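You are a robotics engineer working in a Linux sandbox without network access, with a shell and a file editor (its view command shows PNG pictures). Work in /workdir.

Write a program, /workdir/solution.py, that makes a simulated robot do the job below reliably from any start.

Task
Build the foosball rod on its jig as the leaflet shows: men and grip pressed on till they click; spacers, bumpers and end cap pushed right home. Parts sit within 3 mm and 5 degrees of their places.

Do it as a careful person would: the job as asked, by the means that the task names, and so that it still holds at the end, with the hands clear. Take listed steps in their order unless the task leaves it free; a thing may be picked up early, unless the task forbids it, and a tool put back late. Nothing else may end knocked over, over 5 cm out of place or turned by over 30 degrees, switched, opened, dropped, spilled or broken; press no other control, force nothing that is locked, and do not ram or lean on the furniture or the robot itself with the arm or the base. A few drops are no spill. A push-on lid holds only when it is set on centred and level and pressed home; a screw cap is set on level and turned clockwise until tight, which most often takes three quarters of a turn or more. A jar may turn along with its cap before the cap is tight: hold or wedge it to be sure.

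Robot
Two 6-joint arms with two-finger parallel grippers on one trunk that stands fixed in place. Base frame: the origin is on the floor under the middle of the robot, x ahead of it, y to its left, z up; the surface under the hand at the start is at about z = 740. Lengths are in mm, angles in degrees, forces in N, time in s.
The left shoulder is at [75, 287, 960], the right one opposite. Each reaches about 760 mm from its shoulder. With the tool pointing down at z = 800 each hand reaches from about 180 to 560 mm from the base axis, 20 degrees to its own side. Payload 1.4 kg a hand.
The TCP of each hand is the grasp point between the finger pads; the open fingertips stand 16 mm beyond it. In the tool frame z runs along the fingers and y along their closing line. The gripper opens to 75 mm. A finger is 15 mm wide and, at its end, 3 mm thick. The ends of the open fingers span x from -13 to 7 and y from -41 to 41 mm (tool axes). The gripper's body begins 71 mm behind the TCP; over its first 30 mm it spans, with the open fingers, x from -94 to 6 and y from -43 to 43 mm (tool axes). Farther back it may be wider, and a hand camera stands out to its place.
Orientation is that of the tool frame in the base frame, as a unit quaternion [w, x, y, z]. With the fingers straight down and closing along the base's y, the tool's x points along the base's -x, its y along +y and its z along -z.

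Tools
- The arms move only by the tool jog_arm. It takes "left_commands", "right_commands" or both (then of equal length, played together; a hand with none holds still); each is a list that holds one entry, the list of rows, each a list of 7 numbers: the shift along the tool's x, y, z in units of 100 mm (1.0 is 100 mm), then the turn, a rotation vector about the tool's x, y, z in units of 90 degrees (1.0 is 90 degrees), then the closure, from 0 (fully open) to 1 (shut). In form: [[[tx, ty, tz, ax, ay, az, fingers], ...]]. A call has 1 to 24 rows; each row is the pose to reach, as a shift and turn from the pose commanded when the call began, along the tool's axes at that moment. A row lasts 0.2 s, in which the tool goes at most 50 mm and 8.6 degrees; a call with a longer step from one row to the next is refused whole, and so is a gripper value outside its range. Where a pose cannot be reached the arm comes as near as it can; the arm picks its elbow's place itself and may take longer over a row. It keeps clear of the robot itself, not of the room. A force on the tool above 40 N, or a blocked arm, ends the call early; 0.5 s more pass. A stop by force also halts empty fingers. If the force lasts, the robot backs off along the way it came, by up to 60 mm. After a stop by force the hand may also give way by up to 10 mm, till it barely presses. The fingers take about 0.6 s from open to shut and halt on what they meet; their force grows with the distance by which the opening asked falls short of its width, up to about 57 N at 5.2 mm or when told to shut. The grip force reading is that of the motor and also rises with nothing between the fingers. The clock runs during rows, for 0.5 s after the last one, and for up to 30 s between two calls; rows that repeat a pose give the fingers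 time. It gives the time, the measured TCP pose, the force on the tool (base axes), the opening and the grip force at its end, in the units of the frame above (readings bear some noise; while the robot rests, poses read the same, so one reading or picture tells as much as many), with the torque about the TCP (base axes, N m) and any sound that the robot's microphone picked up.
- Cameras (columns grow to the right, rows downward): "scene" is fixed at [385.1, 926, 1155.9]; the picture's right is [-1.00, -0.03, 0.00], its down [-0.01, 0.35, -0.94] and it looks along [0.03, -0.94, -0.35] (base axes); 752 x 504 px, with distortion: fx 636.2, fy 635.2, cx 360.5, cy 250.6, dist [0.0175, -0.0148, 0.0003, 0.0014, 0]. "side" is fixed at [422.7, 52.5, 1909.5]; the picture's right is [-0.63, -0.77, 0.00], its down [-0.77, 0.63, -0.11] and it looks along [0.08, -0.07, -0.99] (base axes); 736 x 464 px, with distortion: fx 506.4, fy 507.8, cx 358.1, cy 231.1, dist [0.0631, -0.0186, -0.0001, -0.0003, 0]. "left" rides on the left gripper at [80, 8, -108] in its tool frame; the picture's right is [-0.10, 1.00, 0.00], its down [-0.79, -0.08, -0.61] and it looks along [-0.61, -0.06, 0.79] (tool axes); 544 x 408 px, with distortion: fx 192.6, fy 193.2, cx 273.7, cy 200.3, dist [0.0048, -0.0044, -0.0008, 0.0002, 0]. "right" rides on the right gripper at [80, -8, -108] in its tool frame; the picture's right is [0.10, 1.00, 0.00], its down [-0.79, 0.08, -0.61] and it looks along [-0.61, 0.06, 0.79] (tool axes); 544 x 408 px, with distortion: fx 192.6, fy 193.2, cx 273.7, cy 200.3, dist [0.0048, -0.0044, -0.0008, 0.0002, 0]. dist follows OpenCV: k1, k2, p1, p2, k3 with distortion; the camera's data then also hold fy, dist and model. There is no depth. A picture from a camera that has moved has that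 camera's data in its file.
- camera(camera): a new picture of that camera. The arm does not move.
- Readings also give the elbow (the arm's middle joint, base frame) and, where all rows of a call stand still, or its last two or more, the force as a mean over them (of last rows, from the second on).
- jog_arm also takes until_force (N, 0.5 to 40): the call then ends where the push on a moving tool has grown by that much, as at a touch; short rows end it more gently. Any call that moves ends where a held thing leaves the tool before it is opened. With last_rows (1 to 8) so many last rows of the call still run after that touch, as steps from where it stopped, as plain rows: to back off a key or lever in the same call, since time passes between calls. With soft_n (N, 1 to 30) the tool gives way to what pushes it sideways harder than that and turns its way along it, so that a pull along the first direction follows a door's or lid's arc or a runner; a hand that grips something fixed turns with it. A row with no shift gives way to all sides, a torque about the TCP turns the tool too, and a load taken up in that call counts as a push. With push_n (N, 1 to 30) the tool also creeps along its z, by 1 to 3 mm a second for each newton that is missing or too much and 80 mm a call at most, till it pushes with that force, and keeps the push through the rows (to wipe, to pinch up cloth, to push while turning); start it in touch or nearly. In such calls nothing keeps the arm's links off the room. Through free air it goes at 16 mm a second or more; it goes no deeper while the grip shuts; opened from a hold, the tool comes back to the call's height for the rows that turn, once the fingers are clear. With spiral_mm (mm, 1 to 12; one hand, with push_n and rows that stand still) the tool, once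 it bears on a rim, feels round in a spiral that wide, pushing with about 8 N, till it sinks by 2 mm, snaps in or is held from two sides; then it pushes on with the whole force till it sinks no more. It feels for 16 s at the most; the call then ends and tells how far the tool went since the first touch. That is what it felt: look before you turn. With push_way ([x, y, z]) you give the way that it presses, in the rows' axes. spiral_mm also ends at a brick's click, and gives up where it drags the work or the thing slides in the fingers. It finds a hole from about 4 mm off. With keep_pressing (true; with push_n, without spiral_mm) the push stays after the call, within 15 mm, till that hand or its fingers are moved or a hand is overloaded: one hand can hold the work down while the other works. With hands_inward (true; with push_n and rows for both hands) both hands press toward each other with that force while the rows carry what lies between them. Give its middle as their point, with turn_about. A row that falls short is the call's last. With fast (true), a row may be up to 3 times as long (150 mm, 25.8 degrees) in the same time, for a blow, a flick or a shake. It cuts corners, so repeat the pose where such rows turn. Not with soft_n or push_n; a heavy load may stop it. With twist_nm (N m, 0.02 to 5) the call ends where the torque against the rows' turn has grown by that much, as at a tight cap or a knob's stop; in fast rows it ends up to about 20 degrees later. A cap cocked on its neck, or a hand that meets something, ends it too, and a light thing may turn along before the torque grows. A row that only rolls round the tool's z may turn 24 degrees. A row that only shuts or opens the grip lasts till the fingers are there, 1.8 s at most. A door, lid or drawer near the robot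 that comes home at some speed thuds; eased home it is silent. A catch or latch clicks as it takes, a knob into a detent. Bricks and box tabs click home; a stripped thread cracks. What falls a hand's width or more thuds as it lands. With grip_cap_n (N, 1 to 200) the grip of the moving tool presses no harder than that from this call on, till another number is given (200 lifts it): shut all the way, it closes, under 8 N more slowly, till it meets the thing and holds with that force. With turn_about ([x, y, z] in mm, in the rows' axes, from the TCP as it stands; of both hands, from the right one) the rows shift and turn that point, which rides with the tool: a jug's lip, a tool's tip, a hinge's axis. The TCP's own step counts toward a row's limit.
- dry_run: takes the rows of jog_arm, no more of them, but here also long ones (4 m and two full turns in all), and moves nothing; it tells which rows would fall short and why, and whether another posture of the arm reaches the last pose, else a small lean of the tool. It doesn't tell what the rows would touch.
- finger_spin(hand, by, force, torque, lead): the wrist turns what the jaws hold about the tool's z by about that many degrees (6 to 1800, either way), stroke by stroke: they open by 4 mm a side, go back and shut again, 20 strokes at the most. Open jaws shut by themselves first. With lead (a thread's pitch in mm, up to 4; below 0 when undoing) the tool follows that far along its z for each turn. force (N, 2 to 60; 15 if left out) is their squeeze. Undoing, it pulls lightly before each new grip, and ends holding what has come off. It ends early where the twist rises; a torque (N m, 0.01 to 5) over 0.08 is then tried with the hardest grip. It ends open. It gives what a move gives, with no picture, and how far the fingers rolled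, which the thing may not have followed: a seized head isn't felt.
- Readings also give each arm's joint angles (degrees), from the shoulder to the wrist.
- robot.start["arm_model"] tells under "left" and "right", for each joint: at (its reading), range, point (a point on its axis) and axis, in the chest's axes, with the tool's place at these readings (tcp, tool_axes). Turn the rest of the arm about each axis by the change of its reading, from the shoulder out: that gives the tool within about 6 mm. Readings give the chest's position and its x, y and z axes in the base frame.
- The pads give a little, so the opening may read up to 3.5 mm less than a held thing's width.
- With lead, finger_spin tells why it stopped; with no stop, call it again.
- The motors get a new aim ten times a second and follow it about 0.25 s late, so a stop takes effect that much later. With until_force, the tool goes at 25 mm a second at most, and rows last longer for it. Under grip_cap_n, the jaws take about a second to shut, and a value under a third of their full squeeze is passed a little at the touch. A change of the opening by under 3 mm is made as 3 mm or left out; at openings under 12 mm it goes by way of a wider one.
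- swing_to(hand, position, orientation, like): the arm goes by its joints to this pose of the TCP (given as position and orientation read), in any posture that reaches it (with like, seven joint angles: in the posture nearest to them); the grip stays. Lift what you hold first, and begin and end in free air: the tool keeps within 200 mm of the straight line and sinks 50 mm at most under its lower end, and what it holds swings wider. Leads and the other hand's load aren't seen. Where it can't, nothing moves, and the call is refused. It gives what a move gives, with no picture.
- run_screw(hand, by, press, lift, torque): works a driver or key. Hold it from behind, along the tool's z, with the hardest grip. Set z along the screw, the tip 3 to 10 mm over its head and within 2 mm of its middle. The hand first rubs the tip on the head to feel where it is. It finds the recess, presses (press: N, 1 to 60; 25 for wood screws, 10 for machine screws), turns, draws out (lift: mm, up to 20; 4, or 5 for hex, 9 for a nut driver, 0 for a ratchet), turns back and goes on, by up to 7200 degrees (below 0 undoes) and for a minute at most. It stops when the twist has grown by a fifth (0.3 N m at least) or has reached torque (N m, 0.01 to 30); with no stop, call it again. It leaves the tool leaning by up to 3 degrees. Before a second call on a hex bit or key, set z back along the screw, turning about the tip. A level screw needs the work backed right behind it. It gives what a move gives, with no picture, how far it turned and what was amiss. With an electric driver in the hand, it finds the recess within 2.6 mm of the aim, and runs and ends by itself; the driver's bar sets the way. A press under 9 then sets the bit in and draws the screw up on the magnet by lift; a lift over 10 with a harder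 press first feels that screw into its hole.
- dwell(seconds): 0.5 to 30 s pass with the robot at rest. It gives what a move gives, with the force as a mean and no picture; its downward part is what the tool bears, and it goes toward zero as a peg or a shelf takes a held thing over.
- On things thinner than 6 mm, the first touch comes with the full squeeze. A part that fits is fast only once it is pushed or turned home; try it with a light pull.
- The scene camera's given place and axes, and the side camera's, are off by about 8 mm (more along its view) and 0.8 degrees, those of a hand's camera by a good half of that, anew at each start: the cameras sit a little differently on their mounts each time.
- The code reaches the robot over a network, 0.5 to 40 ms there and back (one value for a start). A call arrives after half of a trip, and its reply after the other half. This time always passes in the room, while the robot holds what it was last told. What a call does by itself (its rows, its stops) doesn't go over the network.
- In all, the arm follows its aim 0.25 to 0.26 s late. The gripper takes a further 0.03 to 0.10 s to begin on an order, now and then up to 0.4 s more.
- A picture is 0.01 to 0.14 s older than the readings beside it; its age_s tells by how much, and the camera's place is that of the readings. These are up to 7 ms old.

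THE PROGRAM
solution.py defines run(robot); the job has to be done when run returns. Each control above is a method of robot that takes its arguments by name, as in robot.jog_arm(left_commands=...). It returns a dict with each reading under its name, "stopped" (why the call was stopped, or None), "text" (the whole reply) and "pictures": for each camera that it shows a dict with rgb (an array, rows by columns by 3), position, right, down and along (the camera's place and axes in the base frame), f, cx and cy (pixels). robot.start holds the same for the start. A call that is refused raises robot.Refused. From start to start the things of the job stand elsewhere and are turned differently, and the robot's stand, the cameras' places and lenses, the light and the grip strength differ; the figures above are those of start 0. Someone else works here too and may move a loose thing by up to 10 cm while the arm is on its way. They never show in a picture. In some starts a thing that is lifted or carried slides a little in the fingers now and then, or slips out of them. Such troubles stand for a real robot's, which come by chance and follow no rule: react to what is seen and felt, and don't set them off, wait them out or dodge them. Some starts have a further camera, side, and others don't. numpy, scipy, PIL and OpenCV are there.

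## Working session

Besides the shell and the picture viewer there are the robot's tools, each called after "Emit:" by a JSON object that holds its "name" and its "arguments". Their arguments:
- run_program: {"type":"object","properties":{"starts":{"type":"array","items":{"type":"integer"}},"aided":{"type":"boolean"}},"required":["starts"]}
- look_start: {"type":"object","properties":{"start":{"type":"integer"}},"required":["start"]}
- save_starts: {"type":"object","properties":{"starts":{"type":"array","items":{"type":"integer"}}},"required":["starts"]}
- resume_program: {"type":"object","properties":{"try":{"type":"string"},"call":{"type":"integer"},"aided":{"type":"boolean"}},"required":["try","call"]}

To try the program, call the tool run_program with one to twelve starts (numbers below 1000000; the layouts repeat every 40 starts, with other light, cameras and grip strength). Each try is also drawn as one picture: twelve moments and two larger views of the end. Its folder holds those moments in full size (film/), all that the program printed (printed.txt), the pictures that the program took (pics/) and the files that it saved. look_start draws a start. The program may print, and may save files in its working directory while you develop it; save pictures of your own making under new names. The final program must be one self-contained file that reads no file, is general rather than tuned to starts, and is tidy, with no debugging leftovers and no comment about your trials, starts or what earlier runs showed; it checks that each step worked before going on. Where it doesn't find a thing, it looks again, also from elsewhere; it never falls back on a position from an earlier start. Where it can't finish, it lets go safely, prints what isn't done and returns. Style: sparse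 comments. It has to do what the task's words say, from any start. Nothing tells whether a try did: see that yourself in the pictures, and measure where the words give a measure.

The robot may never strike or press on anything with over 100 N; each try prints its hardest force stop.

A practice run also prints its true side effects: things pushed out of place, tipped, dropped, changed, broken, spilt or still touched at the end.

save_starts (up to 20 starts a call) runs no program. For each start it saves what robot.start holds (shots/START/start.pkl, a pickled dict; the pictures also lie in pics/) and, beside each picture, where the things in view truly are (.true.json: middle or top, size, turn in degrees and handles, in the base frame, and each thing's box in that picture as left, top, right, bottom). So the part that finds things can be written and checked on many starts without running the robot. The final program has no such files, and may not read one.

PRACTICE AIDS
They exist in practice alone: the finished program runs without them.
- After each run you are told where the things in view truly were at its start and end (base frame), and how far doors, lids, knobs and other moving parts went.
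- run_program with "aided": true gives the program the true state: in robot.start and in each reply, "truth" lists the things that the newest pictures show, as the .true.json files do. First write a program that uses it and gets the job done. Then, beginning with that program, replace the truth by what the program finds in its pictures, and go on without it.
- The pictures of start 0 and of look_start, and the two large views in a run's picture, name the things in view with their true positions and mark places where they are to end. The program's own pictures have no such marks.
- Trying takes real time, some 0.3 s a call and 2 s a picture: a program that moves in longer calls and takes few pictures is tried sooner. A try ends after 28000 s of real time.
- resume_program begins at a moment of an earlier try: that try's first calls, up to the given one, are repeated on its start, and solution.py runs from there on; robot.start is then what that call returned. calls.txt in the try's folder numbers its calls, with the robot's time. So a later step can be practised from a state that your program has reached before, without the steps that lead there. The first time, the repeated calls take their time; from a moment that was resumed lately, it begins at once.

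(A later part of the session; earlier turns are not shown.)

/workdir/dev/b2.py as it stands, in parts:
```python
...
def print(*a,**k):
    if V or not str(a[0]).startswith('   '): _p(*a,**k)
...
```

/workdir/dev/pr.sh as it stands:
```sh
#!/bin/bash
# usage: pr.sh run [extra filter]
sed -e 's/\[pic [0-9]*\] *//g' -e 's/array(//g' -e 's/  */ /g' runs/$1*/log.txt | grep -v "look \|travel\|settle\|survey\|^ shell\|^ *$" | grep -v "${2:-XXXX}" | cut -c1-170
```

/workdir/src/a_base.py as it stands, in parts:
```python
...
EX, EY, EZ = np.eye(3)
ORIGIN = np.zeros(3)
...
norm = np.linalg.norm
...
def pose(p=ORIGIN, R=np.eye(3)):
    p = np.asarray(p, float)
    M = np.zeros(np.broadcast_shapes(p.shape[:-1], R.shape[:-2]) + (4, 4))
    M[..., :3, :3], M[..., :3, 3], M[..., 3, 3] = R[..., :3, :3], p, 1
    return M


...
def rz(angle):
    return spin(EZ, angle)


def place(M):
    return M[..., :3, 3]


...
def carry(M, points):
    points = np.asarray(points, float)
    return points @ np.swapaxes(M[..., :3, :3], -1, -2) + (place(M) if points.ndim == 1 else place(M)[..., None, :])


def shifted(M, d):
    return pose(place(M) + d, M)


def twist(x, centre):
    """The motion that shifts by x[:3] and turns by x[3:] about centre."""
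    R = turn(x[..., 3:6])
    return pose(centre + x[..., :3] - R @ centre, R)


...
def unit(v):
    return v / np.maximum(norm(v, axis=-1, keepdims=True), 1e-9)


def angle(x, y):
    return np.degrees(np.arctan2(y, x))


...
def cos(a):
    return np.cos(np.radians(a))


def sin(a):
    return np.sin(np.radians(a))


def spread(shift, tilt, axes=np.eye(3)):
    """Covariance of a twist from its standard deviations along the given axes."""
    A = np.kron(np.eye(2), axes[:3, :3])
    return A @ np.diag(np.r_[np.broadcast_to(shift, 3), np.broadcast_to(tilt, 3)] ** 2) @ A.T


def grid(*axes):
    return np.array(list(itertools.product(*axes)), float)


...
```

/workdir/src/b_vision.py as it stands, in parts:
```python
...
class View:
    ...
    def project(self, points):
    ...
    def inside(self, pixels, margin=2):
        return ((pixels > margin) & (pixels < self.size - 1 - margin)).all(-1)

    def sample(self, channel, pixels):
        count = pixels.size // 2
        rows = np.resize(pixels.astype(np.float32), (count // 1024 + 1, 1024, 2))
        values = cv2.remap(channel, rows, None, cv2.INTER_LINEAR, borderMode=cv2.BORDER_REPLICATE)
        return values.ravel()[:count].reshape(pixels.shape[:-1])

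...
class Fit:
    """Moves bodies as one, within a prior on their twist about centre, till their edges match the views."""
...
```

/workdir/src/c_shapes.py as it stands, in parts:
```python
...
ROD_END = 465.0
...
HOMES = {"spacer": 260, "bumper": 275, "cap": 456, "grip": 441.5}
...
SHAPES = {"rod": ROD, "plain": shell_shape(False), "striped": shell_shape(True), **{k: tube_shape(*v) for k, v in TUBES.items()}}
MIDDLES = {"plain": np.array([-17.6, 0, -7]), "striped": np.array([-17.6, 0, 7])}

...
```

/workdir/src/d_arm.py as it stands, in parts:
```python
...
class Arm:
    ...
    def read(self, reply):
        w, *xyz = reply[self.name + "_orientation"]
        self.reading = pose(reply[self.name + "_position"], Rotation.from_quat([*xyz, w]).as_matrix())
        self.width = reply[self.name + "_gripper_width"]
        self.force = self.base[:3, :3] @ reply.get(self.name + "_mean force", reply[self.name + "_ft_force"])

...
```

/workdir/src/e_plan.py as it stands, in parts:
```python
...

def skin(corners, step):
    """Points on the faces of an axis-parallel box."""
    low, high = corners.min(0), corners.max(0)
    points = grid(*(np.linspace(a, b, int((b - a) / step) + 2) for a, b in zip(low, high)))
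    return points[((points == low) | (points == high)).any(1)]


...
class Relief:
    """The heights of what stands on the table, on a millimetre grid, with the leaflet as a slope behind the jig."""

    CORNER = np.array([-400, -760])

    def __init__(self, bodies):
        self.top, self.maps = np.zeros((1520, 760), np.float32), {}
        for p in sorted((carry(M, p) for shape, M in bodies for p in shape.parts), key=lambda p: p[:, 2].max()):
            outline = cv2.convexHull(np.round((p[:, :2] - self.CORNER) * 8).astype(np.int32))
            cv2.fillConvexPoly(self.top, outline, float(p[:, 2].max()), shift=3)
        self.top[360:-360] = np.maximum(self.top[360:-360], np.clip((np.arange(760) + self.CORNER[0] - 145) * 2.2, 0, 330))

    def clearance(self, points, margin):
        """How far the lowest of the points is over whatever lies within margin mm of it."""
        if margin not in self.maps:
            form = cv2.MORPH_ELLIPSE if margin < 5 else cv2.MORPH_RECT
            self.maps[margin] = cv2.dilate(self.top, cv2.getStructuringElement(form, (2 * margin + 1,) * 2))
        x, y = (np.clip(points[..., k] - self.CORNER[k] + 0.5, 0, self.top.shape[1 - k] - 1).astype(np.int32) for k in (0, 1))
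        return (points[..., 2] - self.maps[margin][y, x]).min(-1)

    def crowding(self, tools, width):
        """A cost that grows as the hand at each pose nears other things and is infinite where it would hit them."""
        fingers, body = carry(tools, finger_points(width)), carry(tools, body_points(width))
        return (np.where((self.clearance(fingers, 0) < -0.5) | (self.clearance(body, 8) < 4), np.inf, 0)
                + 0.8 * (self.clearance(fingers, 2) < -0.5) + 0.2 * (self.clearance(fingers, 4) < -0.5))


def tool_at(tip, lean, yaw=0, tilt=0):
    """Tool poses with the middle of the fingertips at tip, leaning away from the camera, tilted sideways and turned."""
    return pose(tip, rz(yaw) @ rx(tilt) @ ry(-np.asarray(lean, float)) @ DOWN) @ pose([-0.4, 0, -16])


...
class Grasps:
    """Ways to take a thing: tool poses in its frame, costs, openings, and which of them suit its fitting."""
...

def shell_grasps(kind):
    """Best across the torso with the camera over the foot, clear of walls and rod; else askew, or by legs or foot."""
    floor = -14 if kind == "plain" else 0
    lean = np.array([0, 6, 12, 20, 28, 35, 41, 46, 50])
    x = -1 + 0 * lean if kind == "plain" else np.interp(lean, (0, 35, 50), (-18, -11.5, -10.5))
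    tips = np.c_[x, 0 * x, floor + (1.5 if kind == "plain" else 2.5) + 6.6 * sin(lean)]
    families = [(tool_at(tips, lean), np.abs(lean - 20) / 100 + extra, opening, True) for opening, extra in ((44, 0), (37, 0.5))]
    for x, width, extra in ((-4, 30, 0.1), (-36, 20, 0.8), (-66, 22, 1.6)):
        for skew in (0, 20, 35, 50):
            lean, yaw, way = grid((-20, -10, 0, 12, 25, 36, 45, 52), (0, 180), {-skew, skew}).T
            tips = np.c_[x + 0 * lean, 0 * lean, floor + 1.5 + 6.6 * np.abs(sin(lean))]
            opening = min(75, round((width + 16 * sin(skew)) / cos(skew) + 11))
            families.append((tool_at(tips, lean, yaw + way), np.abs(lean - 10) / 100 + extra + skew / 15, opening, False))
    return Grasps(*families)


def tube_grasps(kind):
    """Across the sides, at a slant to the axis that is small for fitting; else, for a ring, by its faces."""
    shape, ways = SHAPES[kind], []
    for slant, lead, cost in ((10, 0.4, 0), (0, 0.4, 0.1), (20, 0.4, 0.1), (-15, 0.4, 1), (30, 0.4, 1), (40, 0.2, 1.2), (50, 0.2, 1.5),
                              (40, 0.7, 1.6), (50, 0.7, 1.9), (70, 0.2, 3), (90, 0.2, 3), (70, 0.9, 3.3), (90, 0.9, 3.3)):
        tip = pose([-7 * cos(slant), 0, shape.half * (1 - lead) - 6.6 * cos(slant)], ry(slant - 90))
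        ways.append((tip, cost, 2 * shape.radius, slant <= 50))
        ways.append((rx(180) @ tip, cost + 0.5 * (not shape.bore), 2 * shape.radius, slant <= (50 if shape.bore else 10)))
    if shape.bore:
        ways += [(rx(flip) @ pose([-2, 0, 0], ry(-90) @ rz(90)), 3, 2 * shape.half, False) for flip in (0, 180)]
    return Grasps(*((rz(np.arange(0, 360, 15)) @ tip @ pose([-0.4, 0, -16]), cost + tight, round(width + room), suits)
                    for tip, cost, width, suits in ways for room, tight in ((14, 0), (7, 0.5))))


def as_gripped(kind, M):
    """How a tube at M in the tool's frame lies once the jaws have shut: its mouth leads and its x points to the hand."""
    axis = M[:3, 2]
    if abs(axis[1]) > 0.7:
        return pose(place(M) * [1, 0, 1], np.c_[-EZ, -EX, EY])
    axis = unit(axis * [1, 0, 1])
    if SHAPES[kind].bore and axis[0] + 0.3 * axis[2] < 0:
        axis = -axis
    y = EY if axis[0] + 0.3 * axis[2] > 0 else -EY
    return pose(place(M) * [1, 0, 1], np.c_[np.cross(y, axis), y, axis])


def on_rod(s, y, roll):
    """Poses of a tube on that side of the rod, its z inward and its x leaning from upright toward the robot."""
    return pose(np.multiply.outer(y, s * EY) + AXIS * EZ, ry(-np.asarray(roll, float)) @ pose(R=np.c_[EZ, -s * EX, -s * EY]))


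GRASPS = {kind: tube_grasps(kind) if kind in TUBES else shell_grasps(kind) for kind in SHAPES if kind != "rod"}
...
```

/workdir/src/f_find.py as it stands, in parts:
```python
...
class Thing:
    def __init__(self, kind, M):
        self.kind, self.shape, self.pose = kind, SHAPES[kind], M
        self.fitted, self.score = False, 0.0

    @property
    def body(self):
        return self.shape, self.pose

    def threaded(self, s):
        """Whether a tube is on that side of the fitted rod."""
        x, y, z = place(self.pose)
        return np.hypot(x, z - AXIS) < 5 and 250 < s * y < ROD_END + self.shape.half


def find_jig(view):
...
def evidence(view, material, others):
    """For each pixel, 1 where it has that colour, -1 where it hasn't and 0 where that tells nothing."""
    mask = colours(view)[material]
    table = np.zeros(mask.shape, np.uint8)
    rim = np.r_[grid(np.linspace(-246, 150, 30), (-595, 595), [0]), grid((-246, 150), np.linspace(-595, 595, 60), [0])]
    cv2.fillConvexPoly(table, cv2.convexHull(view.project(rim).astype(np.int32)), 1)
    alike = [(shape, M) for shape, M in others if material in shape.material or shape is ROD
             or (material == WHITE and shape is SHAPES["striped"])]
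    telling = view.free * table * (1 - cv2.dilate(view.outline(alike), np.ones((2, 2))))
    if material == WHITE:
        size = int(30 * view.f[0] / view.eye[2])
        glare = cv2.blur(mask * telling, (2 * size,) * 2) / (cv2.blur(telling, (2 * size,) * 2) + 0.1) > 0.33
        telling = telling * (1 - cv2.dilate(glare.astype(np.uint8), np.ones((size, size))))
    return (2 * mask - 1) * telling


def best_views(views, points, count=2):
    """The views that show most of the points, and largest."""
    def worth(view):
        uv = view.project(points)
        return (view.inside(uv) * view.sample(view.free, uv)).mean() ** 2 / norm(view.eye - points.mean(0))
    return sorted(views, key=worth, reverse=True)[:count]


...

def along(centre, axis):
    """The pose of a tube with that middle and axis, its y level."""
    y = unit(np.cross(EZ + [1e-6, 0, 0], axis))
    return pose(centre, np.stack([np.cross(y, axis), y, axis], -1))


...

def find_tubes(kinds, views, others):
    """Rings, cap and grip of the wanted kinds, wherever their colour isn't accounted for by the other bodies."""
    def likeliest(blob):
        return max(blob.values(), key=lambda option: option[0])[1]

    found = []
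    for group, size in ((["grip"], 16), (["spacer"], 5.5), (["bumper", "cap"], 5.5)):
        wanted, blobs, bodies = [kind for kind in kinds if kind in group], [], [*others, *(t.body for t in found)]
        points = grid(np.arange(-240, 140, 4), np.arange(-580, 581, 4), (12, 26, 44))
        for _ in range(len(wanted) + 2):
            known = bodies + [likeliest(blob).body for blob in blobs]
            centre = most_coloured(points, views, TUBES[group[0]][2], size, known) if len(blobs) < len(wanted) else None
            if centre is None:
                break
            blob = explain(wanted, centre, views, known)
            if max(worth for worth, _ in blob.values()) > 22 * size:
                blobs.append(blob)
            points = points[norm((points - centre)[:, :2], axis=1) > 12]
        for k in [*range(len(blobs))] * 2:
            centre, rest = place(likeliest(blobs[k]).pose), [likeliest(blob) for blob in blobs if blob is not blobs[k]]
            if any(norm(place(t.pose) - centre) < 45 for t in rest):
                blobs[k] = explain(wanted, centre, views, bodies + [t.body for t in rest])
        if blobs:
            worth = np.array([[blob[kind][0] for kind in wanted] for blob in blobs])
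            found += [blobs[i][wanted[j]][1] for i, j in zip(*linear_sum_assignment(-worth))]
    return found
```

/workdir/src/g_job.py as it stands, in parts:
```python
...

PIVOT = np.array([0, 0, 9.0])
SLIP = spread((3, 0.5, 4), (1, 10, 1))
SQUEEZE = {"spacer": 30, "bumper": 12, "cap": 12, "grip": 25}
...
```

```bash
cd /workdir; dev/pr.sh 020_start1/ 2>/dev/null | tail -5; f=runs/020_start1/log.txt; n=$(grep -n "Trouble with the right bumper" $f | head -1 | cut -d: -f1); sed -n "$((n-22)),$((n+45))p" $f | sed -e 's/array(//g' -e 's/  */ /g' | grep -v "travel\|settle" | cut -c1-170
```

```text
 [pic 548] in hand 0.80 56 [ 0.4 -0.1 2. 0. -3. -0.1]
 look right 0.46 149 [-0.1 0.1 0.1 0. 0. 0. ] sd [0.23 0.29 0.56]
 before [-0.8 0.1 0.1] [-0. 1. 0.01]
 TRUE [ -0.75 -479.89 47.4 ] 
 enter 0 1.9 [-0.8 -0.61 -0.18] 24.0 
 enter 3 3.6 [ 0.3 -3.23 -1.96] 24.0 
 enter 5 18.2 [ 0.39 -1.42 -1.48] 26.8 
 drive 0.0 12 170.5 [ 0.8 -2.1 -0.7 0.2 -0. ] [ 1.08 -0.19 -0.22] 26.8 
 drive 0 24 149.6 [ 0.6 -1.9 -1. 0.2 -0.2] [ 1.16 -0.66 -0.79] 26.8 
 drive 0 45 107.1 [ 0.4 -2. -0.9 0. -0.5] [ 1.26 -0.32 -0.73] 26.8 
 drive 0 45 66.0 [ 0.6 -2.2 -1. 0. -0.3] [-0.54 -0.44 -0.75] 26.8 
 drive 0 45 26.8 [ 0.3 -2.1 -0.9 0.1 -0.3] [ 0.86 -0.8 -0.58] 26.8 
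 drive 0 27 5.8 [ 0.1 -2.1 -1.4 -0.2 -0.5] [-0.01 -0.27 0.05] 26.8 
 drive 0 6 5.9 [ 0.1 -2.1 -1.4 -0.2 -0.3] [ 0.14 -0.54 -0.11] 26.8 
 drive 3 6 -14.0 [-1.3 3.2 2.3 -0.3 1.6] [-0.18 -0.3 -0.1 ] 26.8 
 drive 6 5 -14.4 [-1.4 3.5 0.7 0.5 -0. ] [-2.17 -7.6 3.04] 26.8 
 drive 9 5 -14.4 [-1.8 4.3 0.8 1. -0.2] [ -2.18 -11.2 3.07] 26.8 
 drive 12 5 -14.3 [-2.2 5.3 0.8 1. -0. ] [ -1.4 -14.57 3.48] 26.6 
 drive 14 5 -14.1 [-2.4 5.2 0.9 1. -0.1] [ -1.81 -16.71 4. ] 26.4 
 [pic 568] look right 0.54 900 [ 0.3 -0.2 0.3 -0. -0. -0. ] sd [0.22 0.2 0.24]
 refind 0.21 40 [-0.1 -2.3 -0. 0. 0. -0. ]
Trouble with the right bumper: the bumper isn't where it was expected.
 [pic 574] look left 0.58 900 [-0.5 -0.9 0.4 0.1 0.1 -0.1] sd [0.43 0.4 0.29]
 [pic 576] look left 0.59 900 [-0. -0.2 0.1 0.1 0.1 -0. ] sd [0.46 0.34 0.43]
 [pic 578] look left 0.60 900 [ 0.6 -0.5 0.7 0. -0. -0. ] sd [0.47 0.36 0.61]
 [pic 580] look right 0.51 900 [ 0.6 0.2 0.3 -0.2 -0. -0. ] sd [0.42 0.43 0.33]
 [pic 582] look right 0.50 900 [ 0.1 0.6 0.2 -0. 0. 0.1] sd [0.47 0.36 0.48]
 [pic 584] look right 0.49 900 [ 0.6 0.1 0.1 0. -0. 0.2] sd [0.5 0.42 0.62]
 tube [-136. -344. 44.] bumper [-126. -354. 48.] [ 0.9 -0.07 0.43] area 97 fit 0.43 44
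 tube [ -12. -276. 44.] bumper [ 2. -272. 44.] [-0.15 -0.99 -0.01] area 47 fit 0.27 76
 tube [-128. -332. 12.] bumper [-122. -347. 26.] [-0.33 0.13 0.94] area 58 fit 0.37 61
 tube [-136. -344. 44.] bumper [-126. -354. 48.] [ 0.9 -0.07 0.43] area 97 fit 0.43 44
 tube [ -12. -276. 44.] bumper [ 2. -272. 44.] [-0.15 -0.99 -0.01] area 47 fit 0.27 76
 tube [-128. -332. 12.] bumper [-122. -347. 26.] [-0.33 0.13 0.94] area 58 fit 0.37 61
missing ['bumper']
 [pic 586] look left 0.61 900 [ 0.6 -0.5 -0.2 0.1 0.1 -0.1] sd [0.23 0.2 0.15]
 [pic 588] look left 0.61 900 [ 0.8 -0.3 0.1 -0. 0.2 0. ] sd [0.27 0.19 0.3 ]
 [pic 590] look left 0.56 900 [ 0.6 0.7 0.2 -0. 0.2 0. ] sd [0.35 0.32 0.42]
 [pic 592] look right 0.50 900 [0.2 1.1 0.2 0. 0. 0.1] sd [0.2 0.21 0.14]
 [pic 594] look right 0.50 900 [ 0.6 1.9 0.6 -0.1 0. 0. ] sd [0.28 0.2 0.33]
 [pic 596] look right 0.48 900 [ 0.9 0.4 1.5 -0. 0. 0.2] sd [0.38 0.37 0.46]
 tube [ -76. -580. 44.] bumper [ -61. -586. 44.] [-0.09 0.83 -0.55] area 99 fit 0.09 247
 tube [ -40. -580. 44.] bumper [ -36. -588. 47.] [ 0.99 -0.12 0.02] area 118 fit 0.12 215
 tube [-112. -332. 26.] bumper [-120. -350. 39.] [ 0.9 -0.08 0.42] area 67 fit 0.55 66
 tube [ -76. -580. 44.] bumper [ -61. -586. 44.] [-0.09 0.83 -0.55] area 99 fit 0.09 247
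 tube [ -40. -580. 44.] bumper [ -36. -588. 47.] [ 0.99 -0.12 0.02] area 118 fit 0.12 215
 tube [-112. -332. 26.] bumper [-120. -350. 39.] [ 0.9 -0.08 0.42] area 67 fit 0.55 66
missing ['bumper']
 [pic 598] look left 0.56 836 [-0.1 0.1 0.3 0.1 0.1 0. ] sd [0.26 0.31 0.29]
 [pic 600] look left 0.59 900 [-0.3 -0.2 0.2 0. 0.2 0. ] sd [0.21 0.25 0.24]
 [pic 602] look left 0.59 900 [ 0.3 -0. 0.4 0. 0.1 -0. ] sd [0.24 0.23 0.41]
```

```bash
cd /workdir; python3 - <<'E'
def sub(f,a,b):
    s=open(f).read(); assert s.count(a)==1,(f,a,s.count(a)); open(f,'w').write(s.replace(a,b))
def cut(f,a,b,new):
    s=open(f).read(); i=s.index(a); j=s.index(b,i) if b else len(s); open(f,'w').write(s[:i]+new+s[j:])
f='src/e_plan.py'
sub(f,'''"""The heights of what stands on the table, on a millimetre grid, with the leaflet as a slope behind the jig."""''',
      '''"""The heights of the table and what stands on it, on a millimetre grid, with the leaflet as a slope behind the jig."""''')
sub(f,'''        self.top, self.maps = np.zeros((1520, 760), np.float32), {}
''','''        self.top, self.maps = np.zeros((1520, 760), np.float32), {}
        self.top[:, :TABLE_EDGE - 3 - self.CORNER[0]] = -200
''')
sub(f,"        self.top[360:-360] = np.maximum(self.top[360:-360], np.clip((np.arange(760) + self.CORNER[0] - 145) * 2.2, 0, 330))\n",
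      "        behind = self.top[360:-360, 145 - self.CORNER[0]:]\n        behind[:] = np.maximum(behind, np.minimum(np.arange(behind.shape[1]) * 2.2, 330))\n")
cut(f,'def shell_grasps','def tube_grasps','''def shell_grasps(kind):
    """Best across the torso with the camera over the foot, clear of walls and rod; else askew, by legs or foot, or from another side."""
    floor = MIDDLES[kind][2] - 7
    lean = np.array([0, 6, 12, 20, 28, 35, 41, 46, 50, 54, 58])
    x = -1 + 0 * lean if kind == "plain" else np.interp(lean, (0, 35, 50), (-18, -11.5, -10.5))
    tips = np.c_[x, 0 * x, floor + (1.5 if kind == "plain" else 2.5) + 6.6 * sin(lean)]
    families = [(tool_at(tips, lean), np.abs(lean - 20) / 100 + extra, opening, True) for opening, extra in ((44, 0), (37, 0.5))]
    for roll, x, width, extra in ((0, -4, 30, 0.1), (0, -36, 20, 0.8), (0, -66, 22, 1.6), (180, -4, 30, 0.6), (180, 8, 30, 0.6),
                                  (180, -66, 22, 1), (90, -4, 14, 0.6), (-90, -4, 14, 0.6)):
        for skew in (0, 20, 35, 50):
            lean, yaw, way = grid((-35, -20, -10, 0, 12, 25, 36, 45, 50), (0, 180), {-skew, skew}).T
            tips = np.c_[x + 0 * lean, 0 * lean, floor + 1.5 + 6.6 * np.abs(sin(lean))]
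            opening = min(75, round((width + 16 * sin(skew)) / cos(skew) + 11))
            tools = twist(np.r_[ORIGIN, roll * EX], MIDDLES[kind]) @ tool_at(tips, lean, yaw + way)
            families.append((tools, np.abs(lean - 10) / 100 + extra + skew / 15, opening, False))
    return Grasps(*families)


''')
cut(f,'def as_gripped','    axis = M[:3, 2]','''def as_gripped(kind, M):
    """How a thing at M in the tool's frame lies once the jaws have squared it; a tube's mouth leads and its x points to the hand."""
    if kind in MIDDLES:
        across = M[:3, 1 + np.abs(M[1, 1:3]).argmax()]
        axis = np.cross(across, EY * np.sign(across[1]))
        M = twist(np.r_[ORIGIN, unit(axis) * np.degrees(np.arcsin(norm(axis)))], PIVOT) @ M
        return shifted(M, -EY * carry(M, MIDDLES[kind])[1])
''')
sub(f,'''def skin(corners''','''PIVOT = np.array([0, 0, 9.0])  # where the pads bear on a held thing


def skin(corners''')
f='src/g_job.py'
sub(f,'PIVOT = np.array([0, 0, 9.0])\n','')
f='src/c_shapes.py'
sub(f,'NESTS = ','TABLE_EDGE = -246\nNESTS = ')
sub(f,'''MIDDLES = {"plain"''','''FOOT, HEAD = -75.8, 40.6
MIDDLES = {"plain"''')
f='src/f_find.py'
sub(f,"grid(np.linspace(-246, 150, 30), (-595, 595), [0]), grid((-246, 150), np.linspace(-595, 595, 60), [0])]",
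      "grid(np.linspace(TABLE_EDGE, 150, 30), (-595, 595), [0]), grid((TABLE_EDGE, 150), np.linspace(-595, 595, 60), [0])]")
sub(f,'''    def threaded(self, s):''','''    @property
    def middle(self):
        return carry(self.pose, MIDDLES.get(self.kind, ORIGIN))

    @property
    def flat(self):
        """Whether a shell lies on the table, the right way up."""
        return self.middle[2] < 9.5 and self.pose[2, 2] > cos(4)

    def threaded(self, s):''')
sub(f,'''def along(centre, axis):''','''def laid_flat(kind, M):
    """The pose in which a shell that is let go at M, with its lower end on the table, comes to lie."""
    end = np.array([FOOT if M[2, 0] > 0 else HEAD, 0, MIDDLES[kind][2]])
    return pose([*carry(M, end)[:2], 7], rz(angle(*M[:2, 0]))) @ pose(-end)


def along(centre, axis):''')
sub(f,'''def find_tubes(kinds, views, others):''','''def find_threaded(kind, s, views, others):
    """A tube of that kind on that side of the fitted rod, where its colour shows beside the steel; or None."""
    shape = SHAPES[kind]
    ys = np.arange(HOMES[kind] - shape.half - 3, ROD_END + 2 * shape.half)
    points, total, weight = place(on_rod(s, ys, 0)), 0, 0.1
    for view in views:
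        sign, sight = evidence(view, shape.material[0], others), points - view.eye
        for side in (1, -1):
            uv = view.project(points + side * unit(np.cross(sight, EY)) * (shape.radius / 2 + 4.5))
            value = view.sample(sign, uv) * view.inside(uv) * (150 / norm(sight, axis=1)) ** 2
            total, weight = total + value, weight + np.abs(value)
    profile = ndimage.gaussian_filter1d(ndimage.uniform_filter1d(total / weight, int(2 * shape.half), mode="constant"), 2)
    M = on_rod(s, ys[profile.argmax()], 0)
    fit = Fit(best_views(views, carry(M, shape.hull)), [(shape, M)], place(M), spread((0.3, 2, 0.3), 0.5), others, most=300)
    print(f"   threaded {kind} {s} {ys[profile.argmax()]} {profile.max():.2f} fit {fit.score:.2f} {fit.x[1]:.1f}")  #D
    return Thing(kind, fit.move @ M) if profile.max() > 0.3 and fit.score > 0.25 else None


def find_tubes(kinds, views, others):''')
E
python3 - <<'E'
import sys
exec(open('/workdir/dev/env2.py').read())
print(len(GRASPS['plain'].tools),len(GRASPS['spacer'].tools))
r=Relief([]); print(r.top[700,[0,100,148,149,150,151,152,153,154,155,540,546,560,700]])
E
grep -rn "table" /workdir/notes* 2>/dev/null | head
```

```text
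1030 1344
[-200.  -200.  -200.  -200.  -200.     0.     0.     0.     0.     0.     0.     2.2   33.   330. ]
```

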